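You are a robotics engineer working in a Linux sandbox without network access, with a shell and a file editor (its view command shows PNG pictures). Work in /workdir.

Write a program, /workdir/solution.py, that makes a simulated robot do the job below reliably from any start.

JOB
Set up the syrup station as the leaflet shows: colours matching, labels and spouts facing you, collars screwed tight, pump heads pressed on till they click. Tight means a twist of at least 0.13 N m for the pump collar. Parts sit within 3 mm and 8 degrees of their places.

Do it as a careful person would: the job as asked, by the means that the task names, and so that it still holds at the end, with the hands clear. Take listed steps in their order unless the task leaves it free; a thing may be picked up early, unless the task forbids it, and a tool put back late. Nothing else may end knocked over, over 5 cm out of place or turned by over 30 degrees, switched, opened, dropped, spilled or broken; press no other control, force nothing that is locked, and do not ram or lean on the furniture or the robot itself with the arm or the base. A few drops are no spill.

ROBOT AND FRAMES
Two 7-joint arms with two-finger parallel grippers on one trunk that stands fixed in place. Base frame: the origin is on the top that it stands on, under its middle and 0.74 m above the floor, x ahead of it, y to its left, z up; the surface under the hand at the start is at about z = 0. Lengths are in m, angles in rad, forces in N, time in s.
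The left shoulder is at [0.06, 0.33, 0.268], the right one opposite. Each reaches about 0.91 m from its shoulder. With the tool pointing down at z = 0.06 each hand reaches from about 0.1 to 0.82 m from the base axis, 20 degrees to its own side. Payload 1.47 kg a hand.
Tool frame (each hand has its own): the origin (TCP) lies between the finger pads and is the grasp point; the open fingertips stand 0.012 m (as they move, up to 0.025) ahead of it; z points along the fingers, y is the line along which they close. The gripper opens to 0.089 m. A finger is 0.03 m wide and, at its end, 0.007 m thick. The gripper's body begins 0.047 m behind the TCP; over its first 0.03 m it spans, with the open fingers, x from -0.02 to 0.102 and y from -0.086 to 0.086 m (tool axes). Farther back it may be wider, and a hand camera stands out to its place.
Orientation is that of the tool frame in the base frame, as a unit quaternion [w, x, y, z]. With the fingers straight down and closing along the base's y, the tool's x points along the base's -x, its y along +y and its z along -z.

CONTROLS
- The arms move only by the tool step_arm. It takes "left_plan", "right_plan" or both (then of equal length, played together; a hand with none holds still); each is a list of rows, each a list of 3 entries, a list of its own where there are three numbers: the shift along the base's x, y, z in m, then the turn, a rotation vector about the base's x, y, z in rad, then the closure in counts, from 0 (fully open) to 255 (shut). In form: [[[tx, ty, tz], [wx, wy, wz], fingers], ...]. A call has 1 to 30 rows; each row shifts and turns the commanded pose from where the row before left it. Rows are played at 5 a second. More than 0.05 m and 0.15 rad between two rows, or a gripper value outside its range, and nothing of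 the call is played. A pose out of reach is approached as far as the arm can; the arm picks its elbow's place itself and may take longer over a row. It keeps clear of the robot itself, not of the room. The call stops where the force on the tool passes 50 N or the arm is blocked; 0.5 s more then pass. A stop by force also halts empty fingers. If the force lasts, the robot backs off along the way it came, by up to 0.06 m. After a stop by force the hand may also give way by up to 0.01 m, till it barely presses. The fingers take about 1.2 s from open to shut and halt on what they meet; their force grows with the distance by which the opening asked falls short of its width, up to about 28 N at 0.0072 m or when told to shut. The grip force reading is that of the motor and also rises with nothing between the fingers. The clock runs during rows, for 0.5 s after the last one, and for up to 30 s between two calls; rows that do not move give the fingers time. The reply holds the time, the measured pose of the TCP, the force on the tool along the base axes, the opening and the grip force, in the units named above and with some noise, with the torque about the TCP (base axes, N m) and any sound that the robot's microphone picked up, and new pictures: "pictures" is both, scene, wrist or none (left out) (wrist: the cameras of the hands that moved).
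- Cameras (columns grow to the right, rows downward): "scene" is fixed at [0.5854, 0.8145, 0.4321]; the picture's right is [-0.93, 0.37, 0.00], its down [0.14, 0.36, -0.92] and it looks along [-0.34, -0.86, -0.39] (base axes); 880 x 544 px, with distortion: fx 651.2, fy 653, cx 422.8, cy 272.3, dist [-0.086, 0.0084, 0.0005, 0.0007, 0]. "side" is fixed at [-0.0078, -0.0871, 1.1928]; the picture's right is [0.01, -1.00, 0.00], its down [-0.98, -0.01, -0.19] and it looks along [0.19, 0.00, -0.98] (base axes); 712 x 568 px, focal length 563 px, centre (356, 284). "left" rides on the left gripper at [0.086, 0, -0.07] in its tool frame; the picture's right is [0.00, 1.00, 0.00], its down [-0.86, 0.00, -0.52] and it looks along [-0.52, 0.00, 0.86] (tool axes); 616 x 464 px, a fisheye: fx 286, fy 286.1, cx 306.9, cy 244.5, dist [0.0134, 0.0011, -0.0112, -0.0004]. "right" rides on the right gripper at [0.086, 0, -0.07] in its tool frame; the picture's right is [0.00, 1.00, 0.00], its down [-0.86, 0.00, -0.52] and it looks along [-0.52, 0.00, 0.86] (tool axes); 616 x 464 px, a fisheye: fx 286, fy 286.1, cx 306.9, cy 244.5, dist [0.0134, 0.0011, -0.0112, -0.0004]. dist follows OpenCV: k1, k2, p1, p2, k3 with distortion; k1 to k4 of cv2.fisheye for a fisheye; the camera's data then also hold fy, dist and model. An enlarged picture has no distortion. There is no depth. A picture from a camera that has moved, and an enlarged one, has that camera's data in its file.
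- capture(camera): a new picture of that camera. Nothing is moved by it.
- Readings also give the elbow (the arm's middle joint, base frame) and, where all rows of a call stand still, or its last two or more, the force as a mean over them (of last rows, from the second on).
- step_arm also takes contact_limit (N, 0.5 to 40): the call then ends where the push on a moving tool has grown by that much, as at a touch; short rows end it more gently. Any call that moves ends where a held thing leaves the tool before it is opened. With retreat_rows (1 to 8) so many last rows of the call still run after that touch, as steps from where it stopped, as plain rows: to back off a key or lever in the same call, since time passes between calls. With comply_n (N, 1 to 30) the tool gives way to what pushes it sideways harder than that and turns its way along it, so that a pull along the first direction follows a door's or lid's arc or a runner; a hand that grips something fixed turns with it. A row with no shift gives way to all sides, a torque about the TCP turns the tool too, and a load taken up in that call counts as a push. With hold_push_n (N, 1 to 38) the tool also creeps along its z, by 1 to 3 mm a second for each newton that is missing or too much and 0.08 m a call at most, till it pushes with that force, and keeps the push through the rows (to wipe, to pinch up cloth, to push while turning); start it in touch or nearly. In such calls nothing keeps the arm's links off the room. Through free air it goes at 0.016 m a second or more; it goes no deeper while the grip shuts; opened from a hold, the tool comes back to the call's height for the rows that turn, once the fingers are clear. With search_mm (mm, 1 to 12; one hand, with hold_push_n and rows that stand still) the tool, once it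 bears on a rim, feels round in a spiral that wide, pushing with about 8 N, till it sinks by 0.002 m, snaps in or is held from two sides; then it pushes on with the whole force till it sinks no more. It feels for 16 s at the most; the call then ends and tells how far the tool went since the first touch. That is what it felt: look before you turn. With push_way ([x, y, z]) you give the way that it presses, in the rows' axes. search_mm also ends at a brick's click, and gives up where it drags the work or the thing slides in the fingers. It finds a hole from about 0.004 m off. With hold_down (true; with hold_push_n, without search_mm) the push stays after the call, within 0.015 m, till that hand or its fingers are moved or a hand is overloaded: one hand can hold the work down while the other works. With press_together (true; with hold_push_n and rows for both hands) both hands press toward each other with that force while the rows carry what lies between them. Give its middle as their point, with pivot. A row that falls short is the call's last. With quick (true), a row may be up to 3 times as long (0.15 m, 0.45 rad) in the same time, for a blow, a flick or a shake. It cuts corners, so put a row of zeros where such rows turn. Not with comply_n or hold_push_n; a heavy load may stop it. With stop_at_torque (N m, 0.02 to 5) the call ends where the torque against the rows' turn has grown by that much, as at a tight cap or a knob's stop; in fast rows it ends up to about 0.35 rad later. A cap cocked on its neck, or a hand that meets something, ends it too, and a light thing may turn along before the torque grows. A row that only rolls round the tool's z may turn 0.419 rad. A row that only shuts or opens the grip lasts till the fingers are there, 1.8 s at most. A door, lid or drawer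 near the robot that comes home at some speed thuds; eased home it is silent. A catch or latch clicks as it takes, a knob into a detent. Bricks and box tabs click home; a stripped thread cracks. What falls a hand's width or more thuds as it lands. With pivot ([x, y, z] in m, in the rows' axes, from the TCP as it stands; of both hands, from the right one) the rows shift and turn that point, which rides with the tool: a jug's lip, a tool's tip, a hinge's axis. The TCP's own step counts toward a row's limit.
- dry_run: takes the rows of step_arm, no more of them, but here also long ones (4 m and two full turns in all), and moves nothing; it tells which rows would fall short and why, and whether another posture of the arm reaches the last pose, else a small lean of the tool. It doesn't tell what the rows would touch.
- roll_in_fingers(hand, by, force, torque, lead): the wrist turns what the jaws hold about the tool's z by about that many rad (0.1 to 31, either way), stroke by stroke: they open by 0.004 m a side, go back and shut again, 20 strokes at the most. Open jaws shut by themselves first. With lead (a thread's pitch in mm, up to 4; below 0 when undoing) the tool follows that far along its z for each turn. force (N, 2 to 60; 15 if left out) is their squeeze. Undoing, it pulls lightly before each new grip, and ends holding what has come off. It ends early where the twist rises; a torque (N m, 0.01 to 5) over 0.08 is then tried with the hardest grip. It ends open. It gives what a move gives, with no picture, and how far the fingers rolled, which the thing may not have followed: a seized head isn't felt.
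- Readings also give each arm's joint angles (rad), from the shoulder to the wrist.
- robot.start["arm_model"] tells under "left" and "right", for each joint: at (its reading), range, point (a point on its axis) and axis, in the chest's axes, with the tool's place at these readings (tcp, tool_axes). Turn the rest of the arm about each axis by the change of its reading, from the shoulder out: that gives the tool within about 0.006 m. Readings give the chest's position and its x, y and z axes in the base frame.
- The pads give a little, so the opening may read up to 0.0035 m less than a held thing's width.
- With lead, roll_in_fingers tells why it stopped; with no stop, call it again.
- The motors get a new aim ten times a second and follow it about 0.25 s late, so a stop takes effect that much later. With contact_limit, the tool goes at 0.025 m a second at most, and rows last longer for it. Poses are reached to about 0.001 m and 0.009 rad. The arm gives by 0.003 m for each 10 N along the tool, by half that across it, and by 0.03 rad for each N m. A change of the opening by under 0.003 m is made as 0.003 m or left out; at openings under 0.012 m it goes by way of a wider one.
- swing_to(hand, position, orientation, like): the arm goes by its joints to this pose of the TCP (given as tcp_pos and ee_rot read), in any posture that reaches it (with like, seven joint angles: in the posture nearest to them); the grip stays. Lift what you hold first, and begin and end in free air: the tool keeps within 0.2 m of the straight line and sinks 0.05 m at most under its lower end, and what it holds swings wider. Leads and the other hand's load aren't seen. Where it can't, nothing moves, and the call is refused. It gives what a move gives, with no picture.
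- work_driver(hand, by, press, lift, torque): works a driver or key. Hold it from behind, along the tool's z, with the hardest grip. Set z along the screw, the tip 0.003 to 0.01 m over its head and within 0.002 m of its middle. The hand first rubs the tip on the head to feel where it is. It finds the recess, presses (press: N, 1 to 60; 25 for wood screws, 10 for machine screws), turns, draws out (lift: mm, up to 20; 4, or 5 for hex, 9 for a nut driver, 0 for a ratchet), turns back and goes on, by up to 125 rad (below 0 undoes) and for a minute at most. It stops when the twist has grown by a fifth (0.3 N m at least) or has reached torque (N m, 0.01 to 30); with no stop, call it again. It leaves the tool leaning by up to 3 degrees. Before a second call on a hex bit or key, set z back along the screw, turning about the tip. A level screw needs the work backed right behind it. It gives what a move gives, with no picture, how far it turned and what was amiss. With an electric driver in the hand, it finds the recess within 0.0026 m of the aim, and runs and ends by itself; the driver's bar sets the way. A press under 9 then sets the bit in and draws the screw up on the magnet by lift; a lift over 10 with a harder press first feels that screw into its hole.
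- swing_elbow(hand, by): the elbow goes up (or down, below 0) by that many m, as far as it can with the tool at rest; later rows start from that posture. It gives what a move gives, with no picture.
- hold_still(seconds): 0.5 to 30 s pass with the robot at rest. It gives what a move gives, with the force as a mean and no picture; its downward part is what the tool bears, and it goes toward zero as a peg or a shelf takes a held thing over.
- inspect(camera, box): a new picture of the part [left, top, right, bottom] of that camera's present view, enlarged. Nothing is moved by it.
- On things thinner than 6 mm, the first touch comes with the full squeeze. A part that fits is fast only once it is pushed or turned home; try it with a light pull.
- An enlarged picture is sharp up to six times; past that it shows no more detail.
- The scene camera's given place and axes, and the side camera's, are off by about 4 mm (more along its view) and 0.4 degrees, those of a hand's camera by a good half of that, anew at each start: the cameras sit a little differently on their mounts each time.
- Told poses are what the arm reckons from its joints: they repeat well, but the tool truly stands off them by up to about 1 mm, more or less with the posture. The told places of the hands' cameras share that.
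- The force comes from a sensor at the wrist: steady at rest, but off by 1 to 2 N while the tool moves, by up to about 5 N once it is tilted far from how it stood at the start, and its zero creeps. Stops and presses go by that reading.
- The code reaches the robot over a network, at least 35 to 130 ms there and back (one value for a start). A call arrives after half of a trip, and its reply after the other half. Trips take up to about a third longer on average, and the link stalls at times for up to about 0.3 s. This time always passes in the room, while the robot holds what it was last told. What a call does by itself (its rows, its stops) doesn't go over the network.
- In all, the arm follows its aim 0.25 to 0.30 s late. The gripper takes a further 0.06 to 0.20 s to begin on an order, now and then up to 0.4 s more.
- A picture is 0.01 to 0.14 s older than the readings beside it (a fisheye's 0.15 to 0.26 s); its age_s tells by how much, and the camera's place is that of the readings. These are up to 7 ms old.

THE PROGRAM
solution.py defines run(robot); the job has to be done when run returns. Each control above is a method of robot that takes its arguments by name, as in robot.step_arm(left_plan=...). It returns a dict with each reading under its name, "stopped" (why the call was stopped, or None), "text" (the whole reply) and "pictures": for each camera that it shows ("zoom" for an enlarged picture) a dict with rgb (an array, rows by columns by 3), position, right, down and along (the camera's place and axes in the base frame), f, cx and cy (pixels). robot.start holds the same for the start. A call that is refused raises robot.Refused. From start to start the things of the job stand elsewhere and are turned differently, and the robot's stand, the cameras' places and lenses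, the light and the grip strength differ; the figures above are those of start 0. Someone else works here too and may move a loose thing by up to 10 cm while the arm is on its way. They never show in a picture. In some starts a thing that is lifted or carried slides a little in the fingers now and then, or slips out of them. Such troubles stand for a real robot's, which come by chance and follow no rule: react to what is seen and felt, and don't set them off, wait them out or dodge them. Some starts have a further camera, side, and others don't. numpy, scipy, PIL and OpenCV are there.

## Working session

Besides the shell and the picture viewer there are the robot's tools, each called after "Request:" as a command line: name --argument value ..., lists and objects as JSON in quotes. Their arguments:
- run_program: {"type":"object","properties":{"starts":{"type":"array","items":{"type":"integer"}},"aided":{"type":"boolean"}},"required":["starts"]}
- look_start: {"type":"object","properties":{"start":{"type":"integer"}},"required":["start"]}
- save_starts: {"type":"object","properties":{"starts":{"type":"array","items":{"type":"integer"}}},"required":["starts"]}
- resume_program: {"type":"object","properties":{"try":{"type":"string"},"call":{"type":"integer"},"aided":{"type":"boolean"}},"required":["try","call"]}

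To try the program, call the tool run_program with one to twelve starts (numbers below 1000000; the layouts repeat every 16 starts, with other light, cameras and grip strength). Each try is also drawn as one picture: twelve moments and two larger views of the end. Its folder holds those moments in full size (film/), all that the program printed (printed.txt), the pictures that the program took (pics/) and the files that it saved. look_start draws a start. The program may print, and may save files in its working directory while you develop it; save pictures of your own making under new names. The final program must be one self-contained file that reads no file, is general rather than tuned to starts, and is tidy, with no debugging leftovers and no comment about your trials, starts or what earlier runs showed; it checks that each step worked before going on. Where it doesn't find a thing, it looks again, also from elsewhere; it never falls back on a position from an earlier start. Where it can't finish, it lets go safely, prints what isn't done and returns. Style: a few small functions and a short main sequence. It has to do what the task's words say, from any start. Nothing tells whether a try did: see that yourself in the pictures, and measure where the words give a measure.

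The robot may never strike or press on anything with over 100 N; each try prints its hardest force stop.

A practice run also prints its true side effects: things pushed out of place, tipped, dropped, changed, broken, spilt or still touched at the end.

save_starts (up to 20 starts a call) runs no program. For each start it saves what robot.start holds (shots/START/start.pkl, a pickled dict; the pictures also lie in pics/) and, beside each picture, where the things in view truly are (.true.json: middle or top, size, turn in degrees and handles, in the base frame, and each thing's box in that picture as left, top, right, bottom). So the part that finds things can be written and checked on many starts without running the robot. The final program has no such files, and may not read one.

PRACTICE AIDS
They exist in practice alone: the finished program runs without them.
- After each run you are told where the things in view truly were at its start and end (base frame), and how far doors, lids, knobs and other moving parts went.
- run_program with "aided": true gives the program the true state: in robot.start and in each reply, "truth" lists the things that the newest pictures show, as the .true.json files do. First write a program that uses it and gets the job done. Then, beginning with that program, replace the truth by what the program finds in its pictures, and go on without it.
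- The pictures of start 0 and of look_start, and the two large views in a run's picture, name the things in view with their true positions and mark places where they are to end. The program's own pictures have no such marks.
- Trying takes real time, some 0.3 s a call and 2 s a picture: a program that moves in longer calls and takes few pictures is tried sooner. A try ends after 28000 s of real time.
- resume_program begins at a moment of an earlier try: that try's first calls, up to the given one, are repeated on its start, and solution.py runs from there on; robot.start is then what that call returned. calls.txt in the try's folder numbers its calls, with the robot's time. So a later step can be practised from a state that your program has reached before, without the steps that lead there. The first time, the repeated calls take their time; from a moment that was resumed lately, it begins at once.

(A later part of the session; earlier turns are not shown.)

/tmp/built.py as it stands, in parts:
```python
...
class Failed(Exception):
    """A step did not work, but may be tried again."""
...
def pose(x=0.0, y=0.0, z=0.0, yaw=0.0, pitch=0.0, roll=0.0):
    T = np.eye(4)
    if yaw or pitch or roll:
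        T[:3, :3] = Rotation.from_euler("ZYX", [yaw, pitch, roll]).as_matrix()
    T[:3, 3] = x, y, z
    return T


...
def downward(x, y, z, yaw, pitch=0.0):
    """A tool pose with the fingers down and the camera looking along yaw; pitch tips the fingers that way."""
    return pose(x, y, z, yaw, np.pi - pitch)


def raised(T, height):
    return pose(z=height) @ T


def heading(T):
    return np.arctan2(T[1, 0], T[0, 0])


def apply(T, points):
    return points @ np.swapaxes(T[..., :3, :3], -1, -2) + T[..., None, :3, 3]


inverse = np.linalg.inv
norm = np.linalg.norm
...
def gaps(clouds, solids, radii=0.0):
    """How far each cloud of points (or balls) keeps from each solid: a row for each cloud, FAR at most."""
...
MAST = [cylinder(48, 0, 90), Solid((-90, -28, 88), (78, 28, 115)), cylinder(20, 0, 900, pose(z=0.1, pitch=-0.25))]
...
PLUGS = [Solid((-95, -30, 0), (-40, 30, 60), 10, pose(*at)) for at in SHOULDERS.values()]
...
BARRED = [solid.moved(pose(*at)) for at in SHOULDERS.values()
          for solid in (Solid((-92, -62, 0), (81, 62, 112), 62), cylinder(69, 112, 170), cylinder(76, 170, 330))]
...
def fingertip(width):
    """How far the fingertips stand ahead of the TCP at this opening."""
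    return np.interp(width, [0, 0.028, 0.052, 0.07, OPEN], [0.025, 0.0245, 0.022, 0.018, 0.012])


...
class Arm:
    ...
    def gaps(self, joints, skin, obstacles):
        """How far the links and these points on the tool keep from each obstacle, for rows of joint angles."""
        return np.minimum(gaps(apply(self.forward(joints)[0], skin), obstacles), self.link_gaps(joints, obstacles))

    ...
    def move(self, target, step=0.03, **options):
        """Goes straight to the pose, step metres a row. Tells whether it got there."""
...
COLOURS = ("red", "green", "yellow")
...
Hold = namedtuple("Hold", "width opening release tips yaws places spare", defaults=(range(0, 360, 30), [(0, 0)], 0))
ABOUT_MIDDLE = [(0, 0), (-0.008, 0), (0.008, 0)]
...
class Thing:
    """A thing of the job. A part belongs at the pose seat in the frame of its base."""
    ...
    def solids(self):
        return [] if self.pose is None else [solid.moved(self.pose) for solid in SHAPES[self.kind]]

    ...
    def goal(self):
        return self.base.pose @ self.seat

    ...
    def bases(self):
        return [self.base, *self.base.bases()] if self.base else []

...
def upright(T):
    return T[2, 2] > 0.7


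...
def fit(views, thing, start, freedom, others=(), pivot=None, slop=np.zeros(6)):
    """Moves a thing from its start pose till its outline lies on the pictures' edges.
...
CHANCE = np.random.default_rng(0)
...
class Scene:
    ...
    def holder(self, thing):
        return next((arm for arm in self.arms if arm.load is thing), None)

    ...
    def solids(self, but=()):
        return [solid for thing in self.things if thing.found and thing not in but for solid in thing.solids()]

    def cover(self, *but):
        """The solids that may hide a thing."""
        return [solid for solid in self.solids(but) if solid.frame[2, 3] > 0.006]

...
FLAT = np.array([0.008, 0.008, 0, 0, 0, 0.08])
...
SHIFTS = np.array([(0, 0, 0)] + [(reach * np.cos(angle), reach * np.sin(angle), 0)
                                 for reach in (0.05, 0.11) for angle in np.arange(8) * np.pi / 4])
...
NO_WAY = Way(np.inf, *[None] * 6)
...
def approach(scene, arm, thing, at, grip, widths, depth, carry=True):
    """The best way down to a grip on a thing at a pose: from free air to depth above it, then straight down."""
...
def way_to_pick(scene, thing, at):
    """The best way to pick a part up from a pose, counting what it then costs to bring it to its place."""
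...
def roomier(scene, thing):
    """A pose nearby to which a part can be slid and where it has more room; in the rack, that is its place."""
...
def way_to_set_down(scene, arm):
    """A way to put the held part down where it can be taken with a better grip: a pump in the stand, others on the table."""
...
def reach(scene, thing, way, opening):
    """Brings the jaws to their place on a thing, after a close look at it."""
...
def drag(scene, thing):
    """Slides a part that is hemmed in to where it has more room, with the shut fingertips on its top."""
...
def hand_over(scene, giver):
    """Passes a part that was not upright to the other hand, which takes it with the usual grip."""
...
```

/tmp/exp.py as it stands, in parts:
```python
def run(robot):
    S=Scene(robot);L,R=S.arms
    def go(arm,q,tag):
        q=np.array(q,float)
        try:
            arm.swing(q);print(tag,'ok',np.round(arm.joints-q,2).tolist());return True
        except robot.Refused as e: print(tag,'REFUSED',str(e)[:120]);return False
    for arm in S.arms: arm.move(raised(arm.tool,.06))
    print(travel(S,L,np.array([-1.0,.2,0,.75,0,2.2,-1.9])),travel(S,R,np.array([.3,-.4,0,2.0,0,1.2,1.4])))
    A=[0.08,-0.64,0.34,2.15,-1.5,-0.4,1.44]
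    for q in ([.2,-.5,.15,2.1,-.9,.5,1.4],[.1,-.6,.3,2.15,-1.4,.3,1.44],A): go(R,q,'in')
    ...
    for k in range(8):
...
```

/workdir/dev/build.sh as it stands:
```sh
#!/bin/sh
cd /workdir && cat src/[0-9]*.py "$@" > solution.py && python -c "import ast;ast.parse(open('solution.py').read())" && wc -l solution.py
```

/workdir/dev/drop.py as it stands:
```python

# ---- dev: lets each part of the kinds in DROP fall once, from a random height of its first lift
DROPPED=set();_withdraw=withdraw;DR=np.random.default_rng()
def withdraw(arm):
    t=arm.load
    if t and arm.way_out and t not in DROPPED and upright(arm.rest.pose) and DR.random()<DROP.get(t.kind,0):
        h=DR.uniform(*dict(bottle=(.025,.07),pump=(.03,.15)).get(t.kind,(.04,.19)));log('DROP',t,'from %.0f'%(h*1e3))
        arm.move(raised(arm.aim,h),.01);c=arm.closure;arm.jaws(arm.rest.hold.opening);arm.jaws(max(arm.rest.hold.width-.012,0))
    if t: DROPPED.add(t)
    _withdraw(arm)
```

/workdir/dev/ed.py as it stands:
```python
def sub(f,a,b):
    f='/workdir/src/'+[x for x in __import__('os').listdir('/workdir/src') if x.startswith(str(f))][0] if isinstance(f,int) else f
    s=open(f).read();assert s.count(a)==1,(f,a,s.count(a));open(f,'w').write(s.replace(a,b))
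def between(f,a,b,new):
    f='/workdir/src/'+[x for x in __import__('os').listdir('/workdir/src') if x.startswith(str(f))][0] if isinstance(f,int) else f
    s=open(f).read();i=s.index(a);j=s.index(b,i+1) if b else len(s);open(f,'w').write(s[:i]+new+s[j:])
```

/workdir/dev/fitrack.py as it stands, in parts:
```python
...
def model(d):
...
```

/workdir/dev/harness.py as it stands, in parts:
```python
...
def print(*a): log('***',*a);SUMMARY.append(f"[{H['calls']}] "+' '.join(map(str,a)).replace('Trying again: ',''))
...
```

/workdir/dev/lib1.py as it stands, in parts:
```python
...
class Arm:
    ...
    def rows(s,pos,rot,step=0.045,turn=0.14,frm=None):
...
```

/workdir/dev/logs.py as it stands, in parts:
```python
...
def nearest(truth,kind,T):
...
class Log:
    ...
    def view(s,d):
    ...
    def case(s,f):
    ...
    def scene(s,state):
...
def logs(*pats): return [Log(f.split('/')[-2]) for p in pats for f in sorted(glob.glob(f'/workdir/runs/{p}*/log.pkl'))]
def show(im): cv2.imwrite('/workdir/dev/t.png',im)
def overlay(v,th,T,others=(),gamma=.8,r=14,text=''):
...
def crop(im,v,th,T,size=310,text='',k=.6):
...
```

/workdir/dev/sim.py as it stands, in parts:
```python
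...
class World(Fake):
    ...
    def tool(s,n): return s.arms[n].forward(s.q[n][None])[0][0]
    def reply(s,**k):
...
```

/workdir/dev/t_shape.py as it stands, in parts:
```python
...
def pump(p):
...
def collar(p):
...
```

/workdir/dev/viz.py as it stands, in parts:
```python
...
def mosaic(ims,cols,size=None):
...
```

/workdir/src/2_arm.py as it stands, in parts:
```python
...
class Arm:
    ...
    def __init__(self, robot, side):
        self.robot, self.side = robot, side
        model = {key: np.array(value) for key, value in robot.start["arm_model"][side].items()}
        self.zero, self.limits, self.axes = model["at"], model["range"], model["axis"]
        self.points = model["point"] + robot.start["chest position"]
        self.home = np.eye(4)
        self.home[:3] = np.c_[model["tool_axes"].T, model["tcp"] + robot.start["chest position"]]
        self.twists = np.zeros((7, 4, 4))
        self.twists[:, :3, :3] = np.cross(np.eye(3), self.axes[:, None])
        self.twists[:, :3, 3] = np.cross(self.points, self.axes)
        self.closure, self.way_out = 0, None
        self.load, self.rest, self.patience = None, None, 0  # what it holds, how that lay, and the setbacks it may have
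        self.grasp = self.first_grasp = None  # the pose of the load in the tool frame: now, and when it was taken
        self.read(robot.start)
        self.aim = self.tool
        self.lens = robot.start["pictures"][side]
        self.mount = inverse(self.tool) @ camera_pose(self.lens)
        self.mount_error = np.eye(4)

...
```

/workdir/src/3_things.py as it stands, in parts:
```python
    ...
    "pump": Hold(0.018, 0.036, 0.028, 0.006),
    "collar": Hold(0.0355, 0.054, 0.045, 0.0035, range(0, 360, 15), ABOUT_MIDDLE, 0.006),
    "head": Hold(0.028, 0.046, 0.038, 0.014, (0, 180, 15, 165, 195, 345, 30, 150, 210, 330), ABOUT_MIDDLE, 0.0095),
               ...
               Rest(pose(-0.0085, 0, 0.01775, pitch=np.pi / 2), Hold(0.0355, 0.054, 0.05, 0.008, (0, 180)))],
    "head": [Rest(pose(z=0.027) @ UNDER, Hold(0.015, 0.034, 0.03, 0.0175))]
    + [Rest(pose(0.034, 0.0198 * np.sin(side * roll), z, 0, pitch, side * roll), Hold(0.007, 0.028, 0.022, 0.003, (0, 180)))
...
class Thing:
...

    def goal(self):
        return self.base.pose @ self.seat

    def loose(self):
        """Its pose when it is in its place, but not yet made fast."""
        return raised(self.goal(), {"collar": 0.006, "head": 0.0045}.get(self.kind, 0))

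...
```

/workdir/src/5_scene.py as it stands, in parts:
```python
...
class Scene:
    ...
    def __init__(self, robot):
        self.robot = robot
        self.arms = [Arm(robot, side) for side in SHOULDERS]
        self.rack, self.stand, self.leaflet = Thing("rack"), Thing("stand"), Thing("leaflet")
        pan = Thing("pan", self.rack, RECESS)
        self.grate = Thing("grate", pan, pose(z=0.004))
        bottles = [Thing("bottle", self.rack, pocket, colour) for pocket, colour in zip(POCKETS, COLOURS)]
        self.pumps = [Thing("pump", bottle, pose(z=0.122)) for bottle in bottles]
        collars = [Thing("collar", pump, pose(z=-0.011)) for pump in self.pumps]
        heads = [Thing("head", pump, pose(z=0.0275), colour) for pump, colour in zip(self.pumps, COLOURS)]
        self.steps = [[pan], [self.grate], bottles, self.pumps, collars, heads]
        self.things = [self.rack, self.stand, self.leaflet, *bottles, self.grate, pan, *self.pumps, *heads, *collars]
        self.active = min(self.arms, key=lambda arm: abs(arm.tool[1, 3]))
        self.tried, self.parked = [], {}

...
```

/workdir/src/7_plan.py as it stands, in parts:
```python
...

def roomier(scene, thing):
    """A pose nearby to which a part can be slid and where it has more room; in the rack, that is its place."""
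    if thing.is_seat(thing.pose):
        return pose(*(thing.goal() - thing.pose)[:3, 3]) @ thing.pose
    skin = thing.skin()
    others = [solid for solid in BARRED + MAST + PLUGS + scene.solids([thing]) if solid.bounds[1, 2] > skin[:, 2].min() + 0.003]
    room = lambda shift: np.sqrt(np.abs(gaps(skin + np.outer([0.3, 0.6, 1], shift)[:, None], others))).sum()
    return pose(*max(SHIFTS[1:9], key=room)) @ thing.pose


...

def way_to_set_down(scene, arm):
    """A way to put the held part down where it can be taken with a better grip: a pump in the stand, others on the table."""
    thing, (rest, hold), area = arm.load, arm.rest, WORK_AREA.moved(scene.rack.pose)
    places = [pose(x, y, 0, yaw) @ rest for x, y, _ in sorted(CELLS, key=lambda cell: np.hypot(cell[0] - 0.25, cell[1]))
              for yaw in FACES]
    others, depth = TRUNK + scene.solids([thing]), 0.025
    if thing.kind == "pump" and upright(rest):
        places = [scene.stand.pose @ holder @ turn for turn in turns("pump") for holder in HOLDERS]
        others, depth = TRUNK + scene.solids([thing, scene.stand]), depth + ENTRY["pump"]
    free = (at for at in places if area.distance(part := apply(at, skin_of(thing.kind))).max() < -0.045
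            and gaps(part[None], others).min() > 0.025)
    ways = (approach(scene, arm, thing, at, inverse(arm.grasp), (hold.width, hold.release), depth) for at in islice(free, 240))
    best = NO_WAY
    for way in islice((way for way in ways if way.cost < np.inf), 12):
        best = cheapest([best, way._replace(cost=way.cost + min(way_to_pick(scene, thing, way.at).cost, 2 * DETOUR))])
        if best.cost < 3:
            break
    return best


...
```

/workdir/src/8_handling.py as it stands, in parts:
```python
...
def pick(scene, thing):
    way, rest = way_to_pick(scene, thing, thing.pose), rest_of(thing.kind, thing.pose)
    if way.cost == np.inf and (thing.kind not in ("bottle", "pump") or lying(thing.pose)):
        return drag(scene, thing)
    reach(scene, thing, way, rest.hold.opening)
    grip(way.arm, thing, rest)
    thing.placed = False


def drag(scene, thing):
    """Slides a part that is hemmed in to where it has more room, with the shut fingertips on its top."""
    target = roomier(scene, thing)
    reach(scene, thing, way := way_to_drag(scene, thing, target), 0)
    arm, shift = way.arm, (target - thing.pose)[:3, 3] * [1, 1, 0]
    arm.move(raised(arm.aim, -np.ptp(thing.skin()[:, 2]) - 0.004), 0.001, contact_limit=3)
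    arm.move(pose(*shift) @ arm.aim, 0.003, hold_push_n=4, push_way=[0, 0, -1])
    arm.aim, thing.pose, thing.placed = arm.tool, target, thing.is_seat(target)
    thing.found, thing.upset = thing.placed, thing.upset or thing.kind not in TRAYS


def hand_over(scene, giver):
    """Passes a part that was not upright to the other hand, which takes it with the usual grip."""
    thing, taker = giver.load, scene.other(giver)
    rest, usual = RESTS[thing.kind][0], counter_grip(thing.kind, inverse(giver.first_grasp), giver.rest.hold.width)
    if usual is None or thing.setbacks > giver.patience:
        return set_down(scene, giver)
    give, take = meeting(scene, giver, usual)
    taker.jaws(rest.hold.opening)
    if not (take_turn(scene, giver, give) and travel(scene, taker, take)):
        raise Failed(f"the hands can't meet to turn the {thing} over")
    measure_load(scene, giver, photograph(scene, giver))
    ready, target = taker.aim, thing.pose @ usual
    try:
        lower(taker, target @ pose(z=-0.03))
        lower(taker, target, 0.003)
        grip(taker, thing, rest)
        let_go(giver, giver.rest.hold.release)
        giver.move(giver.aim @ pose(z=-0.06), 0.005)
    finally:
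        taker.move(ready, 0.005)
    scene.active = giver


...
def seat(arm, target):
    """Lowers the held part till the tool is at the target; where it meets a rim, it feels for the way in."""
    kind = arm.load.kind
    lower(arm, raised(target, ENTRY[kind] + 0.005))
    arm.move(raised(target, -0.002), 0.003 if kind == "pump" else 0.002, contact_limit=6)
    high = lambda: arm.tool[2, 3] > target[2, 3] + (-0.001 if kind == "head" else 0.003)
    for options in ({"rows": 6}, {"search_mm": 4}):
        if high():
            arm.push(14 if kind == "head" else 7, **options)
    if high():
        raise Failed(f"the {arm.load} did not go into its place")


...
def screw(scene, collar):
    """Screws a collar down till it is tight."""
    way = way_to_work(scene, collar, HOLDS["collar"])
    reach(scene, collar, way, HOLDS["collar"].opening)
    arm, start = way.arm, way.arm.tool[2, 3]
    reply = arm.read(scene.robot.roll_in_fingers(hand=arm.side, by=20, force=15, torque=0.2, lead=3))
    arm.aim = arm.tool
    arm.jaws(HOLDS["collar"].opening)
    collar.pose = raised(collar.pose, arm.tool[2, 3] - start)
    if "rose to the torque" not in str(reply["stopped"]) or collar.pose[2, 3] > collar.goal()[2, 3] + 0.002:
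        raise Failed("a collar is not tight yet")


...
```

```bash
. /workdir/dev/env; cd /workdir; dev/lg 034_start58 785 1900 140 | grep "red head\|PUSH 4" | grep -v "==== advance\|REFUSED" | awk 'NR<=44' ; cat > /tmp/a.py <<'E'
from logs import *
L=Log('034_start53');out=[]
for f in L.fits:
    if f['call'] in (816,749) and f['kind']=='pump':
        vs,th,others=L.case(f);v=vs[0];d,U,t=nearest(f['truth'],'pump',f['result'][0]);print(f['call'],f['result'][1],f['freedom'],(f['start']-U)[:3,3]*1e3)
        out+=[crop(overlay(v,th,T,others,.7),v,th,f['result'][0],400,f"{f['call']} {n}") for n,T in (('fit',f['result'][0]),('truth',U))]
show(mosaic(out,4))
E
python /tmp/a.py
```

```text
[788 1383s] reach locate r red head ok 0.92 at [119.8 52.6 0. ] moved [-0.2 1.1 0. ] err [-1.7 1.4 0. ] 0.6deg 
[792 1390s] DROP red head from 165
[795 1396s] *** The red head has slipped out of the jaws.
[801 1400s] look_for locate r red head ok 0.92 at [-46.3 92.7 14. ] moved [ 0.1 -0.7 0. ] err [22.8 1.1 25. ] -89.7deg tilt 90 !!
[855 1510s] go_over red head r c0.5 pitch20 sw0.0 sh0 at [-47.2 78. 58.6]
[872 1562s] reach locate r red head ok 0.93 at [-44.8 92.7 14. ] moved [ 1.5 0. -0. ] err [24.3 1.2 25. ] -90.0deg tilt 90 !!
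[877 1573s] PUSH 4 None [([-82.3, 114. , 49.7])] ["right joints allow a turn about the tool's z of: [2.269, -2.967]"] [([-0.5, -0.6, -0.7])]
[882 1577s] look_for locate r red head ok 0.99 at [-38.3 49.9 27. ] moved [0.3 0.3 0. ] err [45.1 -3.4 27. ] -179.6deg tilt 180 !!
[882 1577s] go_over red head l c1.4 pitch40 sw0.0 sh0 at [-54.9 60.3 56.6]
[901 1629s] reach locate l red head ok 0.96 at [-37.4 50.3 27. ] moved [0.9 0.4 0. ] err [45.9 -3. 27. ] -179.8deg tilt 180 !!
[906 1639s] PUSH 4 None [([-90.2, 96.5, 31.3])] ["left joints allow a turn about the tool's z of: [4.014, -1.92]"] [([-0.2, -0.2, -0.2])]
[911 1644s] look_for locate l red head ok 0.97 at [-37.5 48.2 27. ] moved [0. 0. 0.] err [44.9 -2.8 27. ] -179.7deg tilt 180 !!
[911 1644s] go_over red head l c2.1 pitch40 sw0.0 sh0 at [-58.1 54.5 56.6]
[921 1672s] reach locate l red head ok 0.96 at [-38.4 46.5 27. ] moved [-0.9 -1.7 -0. ] err [44. -4.5 27. ] -179.9deg tilt 180 !!
[926 1682s] PUSH 4 None [([-93.1, 90.7, 29.7])] ["left joints allow a turn about the tool's z of: [1.047, -5.061]"] [([-0.5, -0.5, 0.1])]
[931 1687s] look_for locate l red head ok 0.94 at [-38.2 47.9 27. ] moved [-0.5 0.6 0. ] err [44.2 -3. 27. ] -180.0deg tilt 180 !!
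[932 1687s] go_over red head l c3.3 pitch40 sw0.0 sh0 at [-58.8 54.3 56.6]
[942 1717s] reach locate l red head ok 0.59 at [-37.7 48.6 27. ] moved [0.6 0.6 0. ] err [44.8 -2.4 27. ] -179.5deg tilt 180 !!
[947 1728s] PUSH 4 None [([-94.2, 89. , 28.5])] ["left joints allow a turn about the tool's z of: [4.189, -1.92]"] [([-0.6, -0.5, 0.3])]
[1008 1944s] *** Looking again for: red head
[1075 2179s] *** Looking again for: red head
[1116 2339s] look_for locate l red head ok 0.68 at [-36.9 31.9 14. ] moved [-0.2 -0.2 0. ] err [ 45.5 -18.6 14. ] -169.8deg tilt 180 !!
[1116 2339s] go_over red head l c3.2 pitch40 sw0.0 sh0 at [-82.2 53.3 57.5]
[1130 2380s] reach locate l red head ok 0.73 at [-38.4 34.1 7. ] moved [-1.5 2.2 -7. ] err [ 44. -16.4 7. ] -174.1deg tilt 180 !!
[1130 2380s] *** Trying again: the red head is not where it was
[1284 2617s] go_over red head l c2.5 pitch20 sw0.0 sh5 at [-75.6 55.8 60.9]
[1302 2651s] reach locate l red head NO 0.46 at [-40.2 67. 7. ] moved [-1.8 32.9 0. ] err [42.3 16.5 7. ] -179.2deg tilt 180 !!
[1302 2651s] *** Trying again: the red head is not where it was
[1307 2657s] look_for locate l red head ok 0.99 at [-36.7 47.9 27. ] moved [0.1 0.3 0. ] err [45.8 -2.7 27. ] 179.4deg tilt 180 !!
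[1307 2657s] go_over red head l c2.1 pitch40 sw0.0 sh0 at [-57.3 54.1 56.6]
[1317 2684s] reach locate l red head ok 0.96 at [-38.2 46.8 27. ] moved [-1.5 -1. 0. ] err [44.2 -3.7 27. ] 179.3deg tilt 180 !!
[1322 2696s] PUSH 4 None [([-92.6, 88.7, 27.6])] ["left joints allow a turn about the tool's z of: [1.047, -5.061]"] [([ 0.3, -0.5, -0.4])]
[1327 2701s] look_for locate l red head ok 0.95 at [-37.6 47.6 27. ] moved [-0.3 0.4 0. ] err [44.8 -2. 27. ] 179.6deg tilt 180 !!
[1327 2701s] go_over red head l c3.2 pitch40 sw0.0 sh0 at [-54.3 57.7 56.6]
[1337 2729s] reach locate l red head ok 0.96 at [-36.2 48.3 27. ] moved [1.4 0.7 0. ] err [46.2 -1.3 27. ] 179.7deg tilt 180 !!
[1342 2739s] PUSH 4 None [([-90.1, 91.8, 30.6])] ["left joints allow a turn about the tool's z of: [4.014, -1.92]"] [([-0.2, -0.9, -0.1])]
[1347 2744s] look_for locate l red head ok 0.97 at [-38. 47.9 27. ] moved [0.1 0.1 0. ] err [45.4 -1.3 27. ] 179.6deg tilt 180 !!
[1347 2744s] go_over red head l c3.8 pitch40 sw0.0 sh5 at [-54.7 57.9 56.6]
[1357 2773s] reach locate l red head ok 0.95 at [-39. 46.7 27. ] moved [-1. -1.2 0. ] err [44.5 -2.5 27. ] 179.6deg tilt 180 !!
[1362 2783s] PUSH 4 None [([-89.9, 92.2, 31.8])] ["left joints allow a turn about the tool's z of: [0.873, -5.061]"] [([-0.2, -0.8, -0.1])]
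[1367 2788s] look_for locate l red head ok 0.99 at [-38.7 47.8 27. ] moved [-0.1 -0.1 0. ] err [44.8 -1. 27. ] 179.2deg tilt 180 !!
[1367 2788s] go_over red head l c4.8 pitch40 sw0.0 sh0 at [-59.3 53.7 56.6]
[1378 2818s] reach locate l red head ok 0.59 at [-38.7 48.4 27. ] moved [-0. 0.7 -0. ] err [44.8 -0.4 27. ] 179.8deg tilt 180 !!
[1383 2829s] PUSH 4 None [([-95.3, 87.8, 24.5])] ["left joints allow a turn about the tool's z of: [4.189, -1.92]"] [([ 0.2, -0.6, -0.3])]
749 0.7191133300463358 [0. 0. 0. 0. 0. 0.] [ 0.8  0.2 -0. ]
816 0.5800543615769539 [0. 0. 0. 0. 0. 0.] [ 1.5 -4.   0. ]
```

View /workdir/dev/t.png

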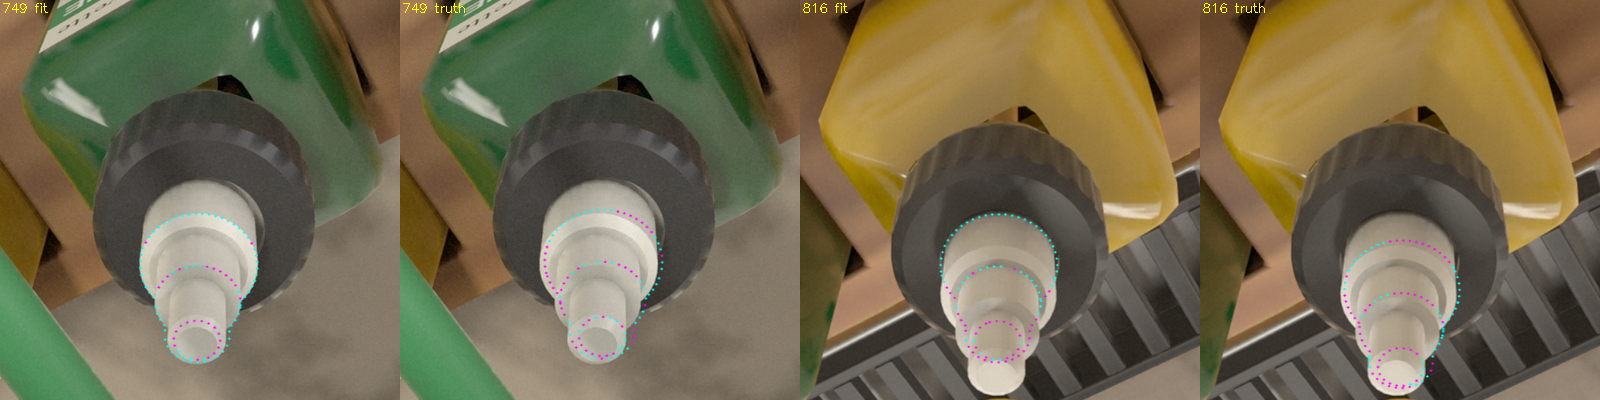

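```bash
. /workdir/dev/env; cd /workdir; cat > /tmp/a.py <<'E'
from logs import *
R=np.random.default_rng(1);rows=[]
for L in logs('029_','032_','034_'):
    seen=set()
    for f in L.fits:
        if f['kind']=='pump' and 'line_up' in f['who'] and f['call'] not in seen:
            seen.add(f['call']);ev=[e for e in L.events if e['call']<=f['call']][-1];st=ev['state']
            if not any(a['load'] in (11,12,13) for a in st['arms']): continue
            d,U,t=nearest(f['truth'],'pump',f['result'][0])
            if d>.01: continue
            S=L.scene(st);v=L.view(f['views'][0]);pump=min(S.pumps,key=lambda p:norm(p.pose[:3,3]-U[:3,3]));col=[c for c in S.things if c.kind=='collar' and c.base is pump][0]
            res=[]
            for k in range(4):
                off=np.r_[R.normal(0,.002,2),0];P=pose(*U[:2,3],.132,heading(pump.pose));P[:3,3]+=off;pump.pose=P;col.pose=col.goal()
                a=fit([v],pump,pump.pose,FLAT/3,S.cover(pump));b=fit([v],col,col.pose,FLAT/3,S.cover(col))
                res.append([*(a[0]-U)[:2,3]*1e3,a[1],*(b[0]-U)[:2,3]*1e3,b[1]])
            res=np.array(res);rows.append(res)
            if norm(res[:,:2],axis=1).max()>2.5 or norm(res[:,3:5],axis=1).max()>2.5: print(L.run,f['call'],'pump',norm(res[:,:2],axis=1),(res[:,2]*100).round(),'collar',norm(res[:,3:5],axis=1),(res[:,5]*100).round())
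A=np.vstack(rows);print(len(rows))
for n,s in (('pump',A[:,:3]),('collar',A[:,3:])): print(n,np.percentile(norm(s[:,:2],axis=1),[50,80,95,100]),np.percentile(s[:,2],[0,5,20,50])*100)
print('diff',np.percentile(norm(A[:,:2]-A[:,3:5],axis=1),[50,80,95,100]))
E
timeout 560 python /tmp/a.py
```

```text
029_start0 844 pump [1.5 1.5 1.5 1.4] [80. 81. 80. 80.] collar [2.6 2.5 2.6 2.5] [78. 77. 77. 65.]
029_start11 672 pump [0.2 0.2 0.2 5.2] [72. 72. 72. 52.] collar [1.  0.7 0.6 0.7] [83. 87. 86. 82.]
029_start11 831 pump [3.6 3.8 3.8 3.8] [63. 69. 68. 69.] collar [0.5 0.6 0.6 0.6] [75. 77. 80. 77.]
029_start11 851 pump [3.9 3.9 3.9 3.9] [69. 69. 69. 69.] collar [0.9 0.9 0.9 0.8] [80. 78. 77. 93.]
029_start11 963 pump [2.9 2.9 2.9 2.9] [72. 65. 70. 67.] collar [1.2 1.2 1.2 1.2] [91. 90. 93. 91.]
029_start12 698 pump [1.2 1.2 3.8 1.2] [69. 69. 63. 69.] collar [1.4 1.4 1.3 1.6] [80. 81. 87. 84.]
029_start13 686 pump [1.5 4.1 1.5 4.2] [81. 61. 79. 62.] collar [2.4 2.3 2.3 2.2] [83. 82. 80. 72.]
029_start13 691 pump [1.6 1.7 1.7 1.6] [80. 80. 80. 80.] collar [2.5 2.7 2.6 2.6] [87. 87. 83. 84.]
029_start13 711 pump [3.7 3.7 3.7 1.1] [59. 60. 60. 80.] collar [1.8 1.8 1.8 1.9] [83. 76. 81. 85.]
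029_start13 731 pump [3. 3. 1. 1.] [62. 62. 79. 79.] collar [1.6 1.4 1.5 1.6] [93. 82. 83. 82.]
029_start13 794 pump [0.7 6.8 0.7 0.8] [78. 64. 76. 79.] collar [1.2 1.2 1.1 1.2] [93. 79. 86. 81.]
029_start14 730 pump [0.6 0.6 0.6 7.1] [79. 81. 81. 58.] collar [1.1 1.  1.  1. ] [81. 92. 92. 87.]
029_start14 796 pump [0.7 0.7 0.7 4.8] [74. 74. 75. 59.] collar [1.2 1.5 1.5 1.4] [77. 87. 85. 84.]
029_start14 801 pump [1.1 1.1 4.8 1.1] [75. 75. 60. 75.] collar [1.7 1.8 1.8 1.9] [81. 85. 81. 85.]
029_start7 736 pump [0.6 3.9 0.6 8.2] [63. 50. 62. 62.] collar [0.9 0.9 0.9 0.9] [91. 80. 86. 89.]
029_start7 815 pump [5.5 0.7 0.7 5.5] [68. 75. 74. 64.] collar [1.  1.  1.  0.9] [94. 96. 95. 94.]
029_start7 820 pump [7.4 0.7 0.7 5.8] [67. 73. 74. 63.] collar [0.8 0.9 1.  1. ] [ 76.  96.  99. 100.]
032_start41 915 pump [1.2 1.2 1.1 5.2] [98. 98. 98. 67.] collar [0.4 0.5 0.5 0.6] [81. 82. 86. 79.]
032_start45 867 pump [0.9 4.1 0.9 0.8] [97. 78. 97. 97.] collar [1.4 0.7 1.1 1. ] [76. 83. 80. 79.]
034_start49 713 pump [1.3 1.4 1.4 4.2] [77. 80. 80. 62.] collar [2.1 1.8 2.2 1.7] [81. 88. 85. 90.]
034_start49 718 pump [1.3 4.3 1.3 1.3] [77. 63. 78. 78.] collar [1.9 1.6 2.  1.9] [85. 90. 88. 84.]
034_start49 847 pump [0.6 0.6 0.6 6.2] [79. 79. 78. 68.] collar [1.1 1.2 1.  1. ] [97. 92. 96. 96.]
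034_start53 749 pump [1.  1.  1.  5.1] [72. 72. 72. 65.] collar [0.9 0.9 0.7 0.7] [96. 94. 97. 97.]
034_start53 811 pump [1.1 4.3 1.1 1.1] [74. 56. 74. 74.] collar [1.6 1.7 1.7 1.8] [90. 85. 89. 83.]
034_start53 816 pump [1.1 1.1 1.1 4.4] [71. 71. 71. 58.] collar [1.8 1.6 1.7 1.7] [87. 90. 90. 86.]
034_start58 1185 pump [1.4 1.4 5.4 1.4] [90. 93. 70. 93.] collar [2.3 2.4 2.6 2.3] [89. 88. 80. 92.]
62
pump [0.9 1.6 4.8 8.2] [49.9 60.  69.2 78.1]
collar [1.2 1.8 2.4 2.7] [64.3 73.  78.2 83.4]
diff [0.8 1.2 5.7 8.6]
```

```bash
. /workdir/dev/env; cd /workdir; cat > /tmp/a.py <<'E'
from logs import *
np.set_printoptions(precision=2)
rows=[]
for L in logs('029_','032_','034_'):
    seen=set()
    for f in L.fits:
        if f['kind']=='pump' and 'line_up' in f['who'] and f['call'] not in seen:
            seen.add(f['call']);ev=[e for e in L.events if e['call']<=f['call']][-1];st=ev['state']
            if not any(a['load'] in (11,12,13) for a in st['arms']): continue
            d,U,t=nearest(f['truth'],'pump',f['result'][0])
            if d>.01: continue
            S=L.scene(st);v=L.view(f['views'][0]);pump=min(S.pumps,key=lambda p:norm(p.pose[:3,3]-U[:3,3]));col=[c for c in S.things if c.kind=='collar' and c.base is pump][0]
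            pump.pose=pose(*U[:2,3],.132,heading(pump.pose));col.pose=col.goal()
            a=fit([v],pump,pump.pose,FLAT/6,S.cover(pump));w=(U[:3,3]-v.eye)[:2];w/=norm(w);W=np.array([w,[-w[1],w[0]]])
            res=[[*W@(a[0]-U)[:2,3]*1e3,a[1]]]
            for dz in (-1,0,1,2):
                b=fit([v],col,raised(col.pose,dz/1e3),FLAT/3,S.cover(col));res.append([*W@(b[0]-U)[:2,3]*1e3,b[1]])
            rows.append(res)
A=np.array(rows);print('median (along view, across, share); rows: pump, collar dz -1,0,1,2');print(np.median(A,0));print(A.std(0));print('collar-pump',np.median(A[:,1:,:2]-A[:,:1,:2],0),np.percentile(norm(A[:,1:,:2]-A[:,:1,:2],axis=2),[50,90],axis=0))
E
timeout 560 python /tmp/a.py; grep -h "seat ->" -B3 runs/029_*/log.txt runs/03[24]_*/log.txt | grep "PUSH 14" | awk '{print $4,$5}' | sort | uniq -c
```

```text
median (along view, across, share); rows: pump, collar dz -1,0,1,2
[[0.53 0.09 0.79]
 [1.17 0.01 0.8 ]
 [0.75 0.23 0.86]
 [0.47 0.2  0.89]
 [0.07 0.26 0.89]]
[[0.72 0.56 0.1 ]
 [0.9  0.83 0.08]
 [0.85 0.76 0.07]
 [0.83 0.76 0.05]
 [0.79 0.74 0.05]]
collar-pump [[ 0.82  0.1 ]
 [ 0.36  0.17]
 [ 0.02  0.1 ]
 [-0.37  0.12]] [[0.9  0.59 0.57 0.58]
 [1.66 1.17 0.94 1.17]]
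      6 14 4
     41 14 None
```

```bash
. /workdir/dev/env; cd /workdir; grep -h "seat ->" runs/029_*/log.txt runs/03[24]_*/log.txt | sed 's/.*target \[\(.*\)\] force.*/\1/' | awk '{print int($3-0.5)}' | sort -n | uniq -c | tr '\n' ';'; cat > /tmp/a.py <<'E'
from logs import *
z=[]
for L in logs('029_','034_'):
    st=L.states[max(L.states)];z+=[round(t['pose'][2,3]*1e3,1) for t in st['things'] if t['kind']=='collar' and t['done']]
print(sorted(z))
E
python /tmp/a.py
python - <<'E'
from ed import *
sub(2,'''        self.zero, self.limits, self.axes = model["at"], model["range"], model["axis"]
''','''        self.zero, self.limits, self.axes = model["at"], model["range"], model["axis"]
        self.limits[5, 0] = 0  # the wrist is never bent backwards
''')
sub(3,'''    def goal(self):
        return self.base.pose @ self.seat
''','''    def goal(self):
        return pose(*(self.base.pose @ self.seat)[:3, 3], heading(self.bases()[-1].pose))
''')
sub(3,'''{"collar": 0.006, "head": 0.0045}''','''{"collar": 0.005, "head": 0.0045}''')
sub(3,'''ABOUT_MIDDLE, 0.006),''','''ABOUT_MIDDLE, 0.005),''')
sub(3,'''Hold(0.015, 0.034, 0.03, 0.0175))]''','''Hold(0.015, 0.034, 0.03, 0.0175, places=ABOUT_MIDDLE))]''')
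sub(5,'''pose(z=-0.011)) for pump in self.pumps]
        heads = [Thing("head", pump, pose(z=0.0275), colour) for pump, colour in zip(self.pumps, COLOURS)]''','''pose(z=-0.01)) for pump in self.pumps]
        heads = [Thing("head", collar, pose(z=0.0375), colour) for collar, colour in zip(collars, COLOURS)]''')
sub(8,'''    collar.pose = raised(collar.pose, arm.tool[2, 3] - start)
    if "rose to the torque" not in str(reply["stopped"]) or collar.pose[2, 3] > collar.goal()[2, 3] + 0.002:
        raise Failed("a collar is not tight yet")
''','''    collar.pose = raised(collar.pose, max(arm.tool[2, 3] - start, collar.goal()[2, 3] - collar.pose[2, 3]))
    if "rose to the torque" not in str(reply["stopped"]) or collar.pose[2, 3] > collar.goal()[2, 3] + 0.001:
        raise Failed("a collar is not tight yet")
''')
sub(8,'''    if high():
        raise Failed(f"the {arm.load} did not go into its place")
''','''    if high() or arm.tool[2, 3] < target[2, 3] - 0.0065:
        raise Failed(f"the {arm.load} did not go into its place")
''')
between(7,'def roomier(','def way_to_set_down(','''def way_to_shove(scene, thing):
    """A way to bring the shut fingertips down beside a part, and the shift with which they then shove it to more room."""
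    skin = thing.skin()
    middle, floor = skin.mean(0), skin[:, 2].min() + 0.003
    others = [solid for solid in BARRED + MAST + PLUGS + scene.solids([thing]) if solid.bounds[1, 2] > floor]
    room = lambda shift: np.sqrt(np.abs(gaps(skin + np.outer([0.3, 0.6, 1], shift)[:, None], others))).sum()
    ranked = sorted(SHIFTS[1:9], key=room, reverse=True)
    for rank, lean in sorted(product(range(6), (0, 0.35, 0.7)), key=lambda option: option[0] + 6 * option[1]):
        forward = ranked[rank] / norm(ranked[rank])
        for _ in range(60 if lean else 20):
            toward, yaw, aside = CHANCE.uniform(-1, 1, 3) * [np.pi, np.pi, 0.012]
            x, y, _ = middle - forward * (((middle - skin) @ forward).max() + 0.02) + aside * np.cross(forward, [0, 0, 1])
            grip = inverse(thing.pose) @ pose(x, y, floor + 0.02 * lean, toward, lean) @ downward(0, 0, fingertip(0), yaw)
            for arm in scene.arms:
                ways = (approach(scene, arm, thing, pose(*share * forward) @ thing.pose, grip, [0], 0.04, carry=False)
                        for share in (0.07, 0.035, 0))
                if all((way := option).cost < np.inf for option in ways):
                    return way, 0.07 * forward
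    return NO_WAY, None


''')
between(8,'def drag(','def hand_over(','''def shove(scene, thing):
    """Shoves a part that is hemmed in to where it has more room."""
    way, shift = way_to_shove(scene, thing)
    reach(scene, thing, way, 0)
    way.arm.move(pose(*shift) @ way.arm.aim, 0.003, contact_limit=4)
    way.arm.move(pose(*-0.1 * shift) @ way.arm.aim, 0.003)
    way.arm.way_out = way._replace(hover=pose(*0.5 * shift) @ way.hover)
    thing.pose, thing.found, thing.placed, thing.upset = pose(*0.7 * shift) @ thing.pose, False, False, True


''')
sub(8,'return drag(scene, thing)','return shove(scene, thing)')
E
cat > /tmp/b.py <<'E'
from logs import *
import time
for run,calls in (('034_start53',[831]),('034_start58',[855,882,1806]),('034_start50',[856]),('032_start33',None),('032_start45',None),('032_start35',None)):
    L=Log(run)
    for c in calls or [max(L.states)]:
        k=min(x for x in L.states if x>=c);ev=[e for e in L.events if e['call']>=c]
        S=L.scene(L.states[k if not calls else min(x for x in L.states if x>c)]);
        for th in S.things:
            if th.kind=='head' and th.pose is not None and not th.placed and not S.holder(th) and not upright(th.pose):
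                th.found=True;t=time.time();w=way_to_pick(S,th,th.pose);t1=time.time();s,shift=way_to_shove(S,th)
                print(run,c,th,th.pose[:3,3]*1e3,'pick %.1f (%.0fs)'%(w.cost,t1-t),'shove %.1f (%.0fs)'%(s.cost,time.time()-t1),'' if shift is None else (shift*1e3,s.arm.side,round(np.degrees(np.arccos(-(s.at@s.grip)[2,2])))),flush=True)
E
timeout 500 python /tmp/b.py
```

```text
      1 -10;      6 -4;     29 -3;      7 -2;      9 -1;    142 0;     18 1;[np.float64(119.4), np.float64(119.8), np.float64(120.0), np.float64(120.3), np.float64(120.3), np.float64(120.5), np.float64(120.5), np.float64(120.5), np.float64(120.6), np.float64(120.6), np.float64(120.6), np.float64(120.7), np.float64(120.7), np.float64(120.8), np.float64(120.8), np.float64(120.9), np.float64(120.9), np.float64(120.9), np.float64(120.9), np.float64(120.9), np.float64(121.0), np.float64(121.0), np.float64(121.2), np.float64(121.3), np.float64(121.3), np.float64(121.4), np.float64(121.4), np.float64(121.4), np.float64(121.5), np.float64(121.5), np.float64(121.5), np.float64(121.7), np.float64(121.8), np.float64(121.9), np.float64(122.0), np.float64(122.1), np.float64(122.1), np.float64(122.2), np.float64(122.3), np.float64(122.4)]
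034_start53 831 red head [198.4 -87.4  17. ] pick inf (0s) shove 1.6 (1s) (array([70.,  0.,  0.]), 'left', 20)
034_start58 855 red head [-81.7 128.1  14. ] pick 1.8 (3s) shove 0.8 (0s) (array([70.,  0.,  0.]), 'left', 0)
034_start58 855 green head [161.9 -71.4  17. ] pick inf (0s) shove 0.0 (8s) (array([ 0., 70.,  0.]), 'left', 0)
034_start58 855 yellow head [ 503.3 -147.4   27. ] pick 0.2 (1s) shove 0.2 (0s) (array([70.,  0.,  0.]), 'left', 0)
034_start58 882 red head [-73.7  85.3  27. ] pick 1.6 (6s) shove 0.6 (5s) (array([49.5, 49.5,  0. ]), 'left', 20)
034_start58 882 green head [161.9 -71.4  17. ] pick inf (0s) shove 1.2 (0s) (array([-49.5, -49.5,   0. ]), 'left', 0)
034_start58 882 yellow head [ 503.3 -147.4   27. ] pick 0.2 (1s) shove 0.4 (0s) (array([70.,  0.,  0.]), 'left', 0)
034_start58 1806 red head [-74.7  82.4  27. ] pick 1.6 (5s) shove 1.6 (6s) (array([49.5, 49.5,  0. ]), 'left', 20)
034_start50 856 red head [ 317.3 -487.2   14. ] pick inf (0s) shove 2.2 (7s) (array([ -0., -70.,   0.]), 'right', 0)
034_start50 856 green head [  96.9 -452.3   24. ] pick 2.1 (0s) shove 1.4 (1s) (array([-70.,   0.,   0.]), 'right', 20)
034_start50 856 yellow head [ 327.4 -582.2    7. ] pick 7.1 (1s) shove 1.6 (1s) (array([ 49.5, -49.5,   0. ]), 'right', 0)
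032_start33 945 yellow head [ -9.2 224.4   7. ] pick inf (0s) shove 0.6 (27s) (array([-49.5,  49.5,   0. ]), 'right', 20)
032_start45 1341 green head [100.5 233.   14. ] pick 10.0 (1s) shove 1.0 (7s) (array([-49.5, -49.5,   0. ]), 'right', 20)
032_start35 1262 green head [ 335.6 -182.3    7. ] pick inf (0s) shove inf (5s) 
```

```bash
. /workdir/dev/env; cd /workdir; cat > /tmp/b.py <<'E'
from logs import *
import time
L=Log('032_start35');S=L.scene(L.states[max(L.states)])
th=[t for t in S.things if str(t)=='green head'][0]
print(apply(inverse(S.stand.pose),np.array([th.skin().mean(0),th.skin().min(0),th.skin().max(0)]))*1e3,(inverse(S.stand.pose)@th.pose)*100,(inverse(S.rack.pose)@th.pose)[:3,3]*1e3)
ev=[e for e in L.events if e['call']<=max(L.states)][-3:]
show(mosaic([overlay(L.view(e['view']),th,th.pose,(),.7) for e in ev],3))
E
timeout 500 python /tmp/b.py
```

```text
[[ 25.2 106.1  11.7]
 [ -1.3  78.5  -0.3]
 [ 47.2 146.9  30.2]] [[ 62.8  22.  -74.6   4.4]
 [-76.5  35.3 -53.9  10.6]
 [ 14.4  91.   39.    0.7]
 [  0.    0.    0.  100. ]] [  23.3 -183.5    7. ]
```

View /workdir/dev/t.png

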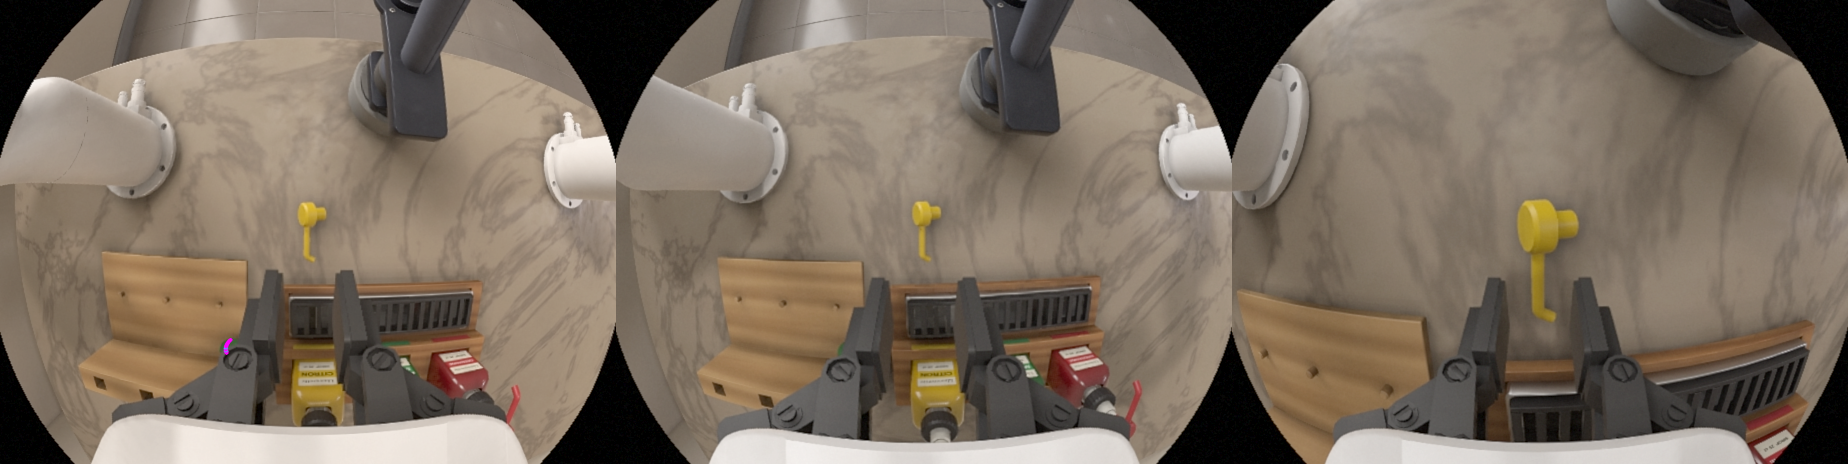

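```bash
. /workdir/dev/env; cd /workdir; python - <<'E'
from ed import *
sub(7,'''            toward, yaw, aside = CHANCE.uniform(-1, 1, 3) * [np.pi, np.pi, 0.012]
''','''            toward, yaw, aside, z = CHANCE.uniform([-np.pi, -np.pi, -0.012, floor], [np.pi, np.pi, 0.012, floor + 0.01])
''')
sub(7,'pose(x, y, floor + 0.02 * lean, toward, lean)','pose(x, y, z + 0.01 * lean, toward, lean)')
E
cat > /tmp/b.py <<'E'
from logs import *
import time
for run in ('032_start35','032_start33','034_start53'):
  L=Log(run);S=L.scene(L.states[max(L.states)])
  for th in S.things:
    if th.kind=='head' and th.pose is not None and not th.placed and not S.holder(th) and not upright(th.pose):
        th.found=True;t1=time.time();s,shift=way_to_shove(S,th)
        print(run,th,th.pose[:3,3]*1e3,'shove %.1f (%.0fs)'%(s.cost,time.time()-t1),'' if shift is None else (shift*1e3,s.arm.side,round(np.degrees(np.arccos(-(s.at@s.grip)[2,2])))),flush=True)
E
timeout 200 python /tmp/b.py; nohup python dev/sim.py 0 0 1 2 3 4 5 6 7 8 9 10 11 12 13 14 15 > /tmp/sim.txt 2>&1 &
```

```text
032_start35 green head [ 335.6 -182.3    7. ] shove inf (6s) 
032_start33 yellow head [ -9.2 224.4   7. ] shove 2.4 (10s) (array([-70.,   0.,   0.]), 'right', 20)
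034_start53 red head [197.8 -87.7  17. ] shove 1.5 (1s) (array([70.,  0.,  0.]), 'left', 20)
```

```bash
sleep 570; cut -c1-330 /tmp/sim.txt
```

```text
0 cpu 39 calls 1082 sim 1254 | The syrup station is set up.
1 cpu 72 calls 1023 sim 1109 | The syrup station is set up.
2 cpu 67 calls 1062 sim 1196 | collar: l c6.2 p23 sw0.0 sh0 [ 0.15 -0.28] | The syrup station is set up.
3 cpu 57 calls 1097 sim 1302 | The syrup station is set up.
4 cpu 79 calls 1111 sim 1314 | The syrup station is set up.
5 cpu 74 calls 1039 sim 1124 | The syrup station is set up.
6 cpu 63 calls 1100 sim 1290 | The syrup station is set up.
7 cpu 59 calls 1237 sim 1460 | !: the rack can't be made out under the yellow bottle | !: the rack can't be made out under the yellow bottle | !: the rack can't be made out under the yellow bottle | The syrup station is set up.
```

```bash
sleep 500; cut -c1-330 /tmp/sim.txt | tail -8; grep "bottle" /workdir/runs/029_start7/log.txt | grep "go_over\|\*\*\*" | cut -c1-140; grep -h "line_up locate . rack" /workdir/runs/0{28,29,32,34}*/log.txt | awk '{print $7,substr($8,1,3)}' | sort | uniq -c
```

```text
8 cpu 86 calls 1106 sim 1317 | pan: l c5.1 p14 sw0.0 sh0 [0.02 0.63] | grate: l c5.9 p14 sw0.0 sh0 [0.32 0.46] | The syrup station is set up.
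9 cpu 74 calls 1094 sim 1278 | The syrup station is set up.
10 cpu 54 calls 1096 sim 1296 | The syrup station is set up.
11 cpu 89 calls 1105 sim 1306 | pan: l c5.5 p0 sw0.5 sh5 [0.07 0.08] | green head: r c4.9 p32 sw0.0 sh0 [ 0.09 -0.45] | The syrup station is set up.
12 cpu 72 calls 1084 sim 1232 | The syrup station is set up.
13 cpu 49 calls 1099 sim 1276 | The syrup station is set up.
14 cpu 74 calls 1076 sim 1215 | The syrup station is set up.
15 cpu 51 calls 1113 sim 1322 | The syrup station is set up.
[204 345s] go_over red bottle l c0.2 pitch0 sw0.0 sh0 at [453.5 224.9  87.1]
[219 368s] go_over red bottle l c0.1 pitch0 sw0.0 sh0 at [347.7  38.4  97.1]
[244 400s] go_over green bottle l c0.2 pitch0 sw0.0 sh0 at [451.6 405.7  87.1]
[260 424s] go_over green bottle l c0.1 pitch0 sw0.0 sh0 at [347.5 -50.2  97.1]
[284 458s] go_over yellow bottle r c3.6 pitch14 sw-0.5 sh11 at [ 79.2 201.   90.2]
[307 504s] go_over yellow bottle r c1.4 pitch14 sw0.0 sh0 at [ 347.6 -134.6  100.2]
      2 ok 0.5
     16 ok 0.6
     60 ok 0.7
     70 ok 0.8
     20 ok 0.9
```

```bash
. /workdir/dev/env; cd /workdir; cp -r src bak/src_036; printf 'DROP=dict(head=.45);LIMIT=2800\n' > /tmp/exp.py; dev/build.sh dev/harness.py dev/drop.py /tmp/exp.py
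```

```text
1853 solution.py
```

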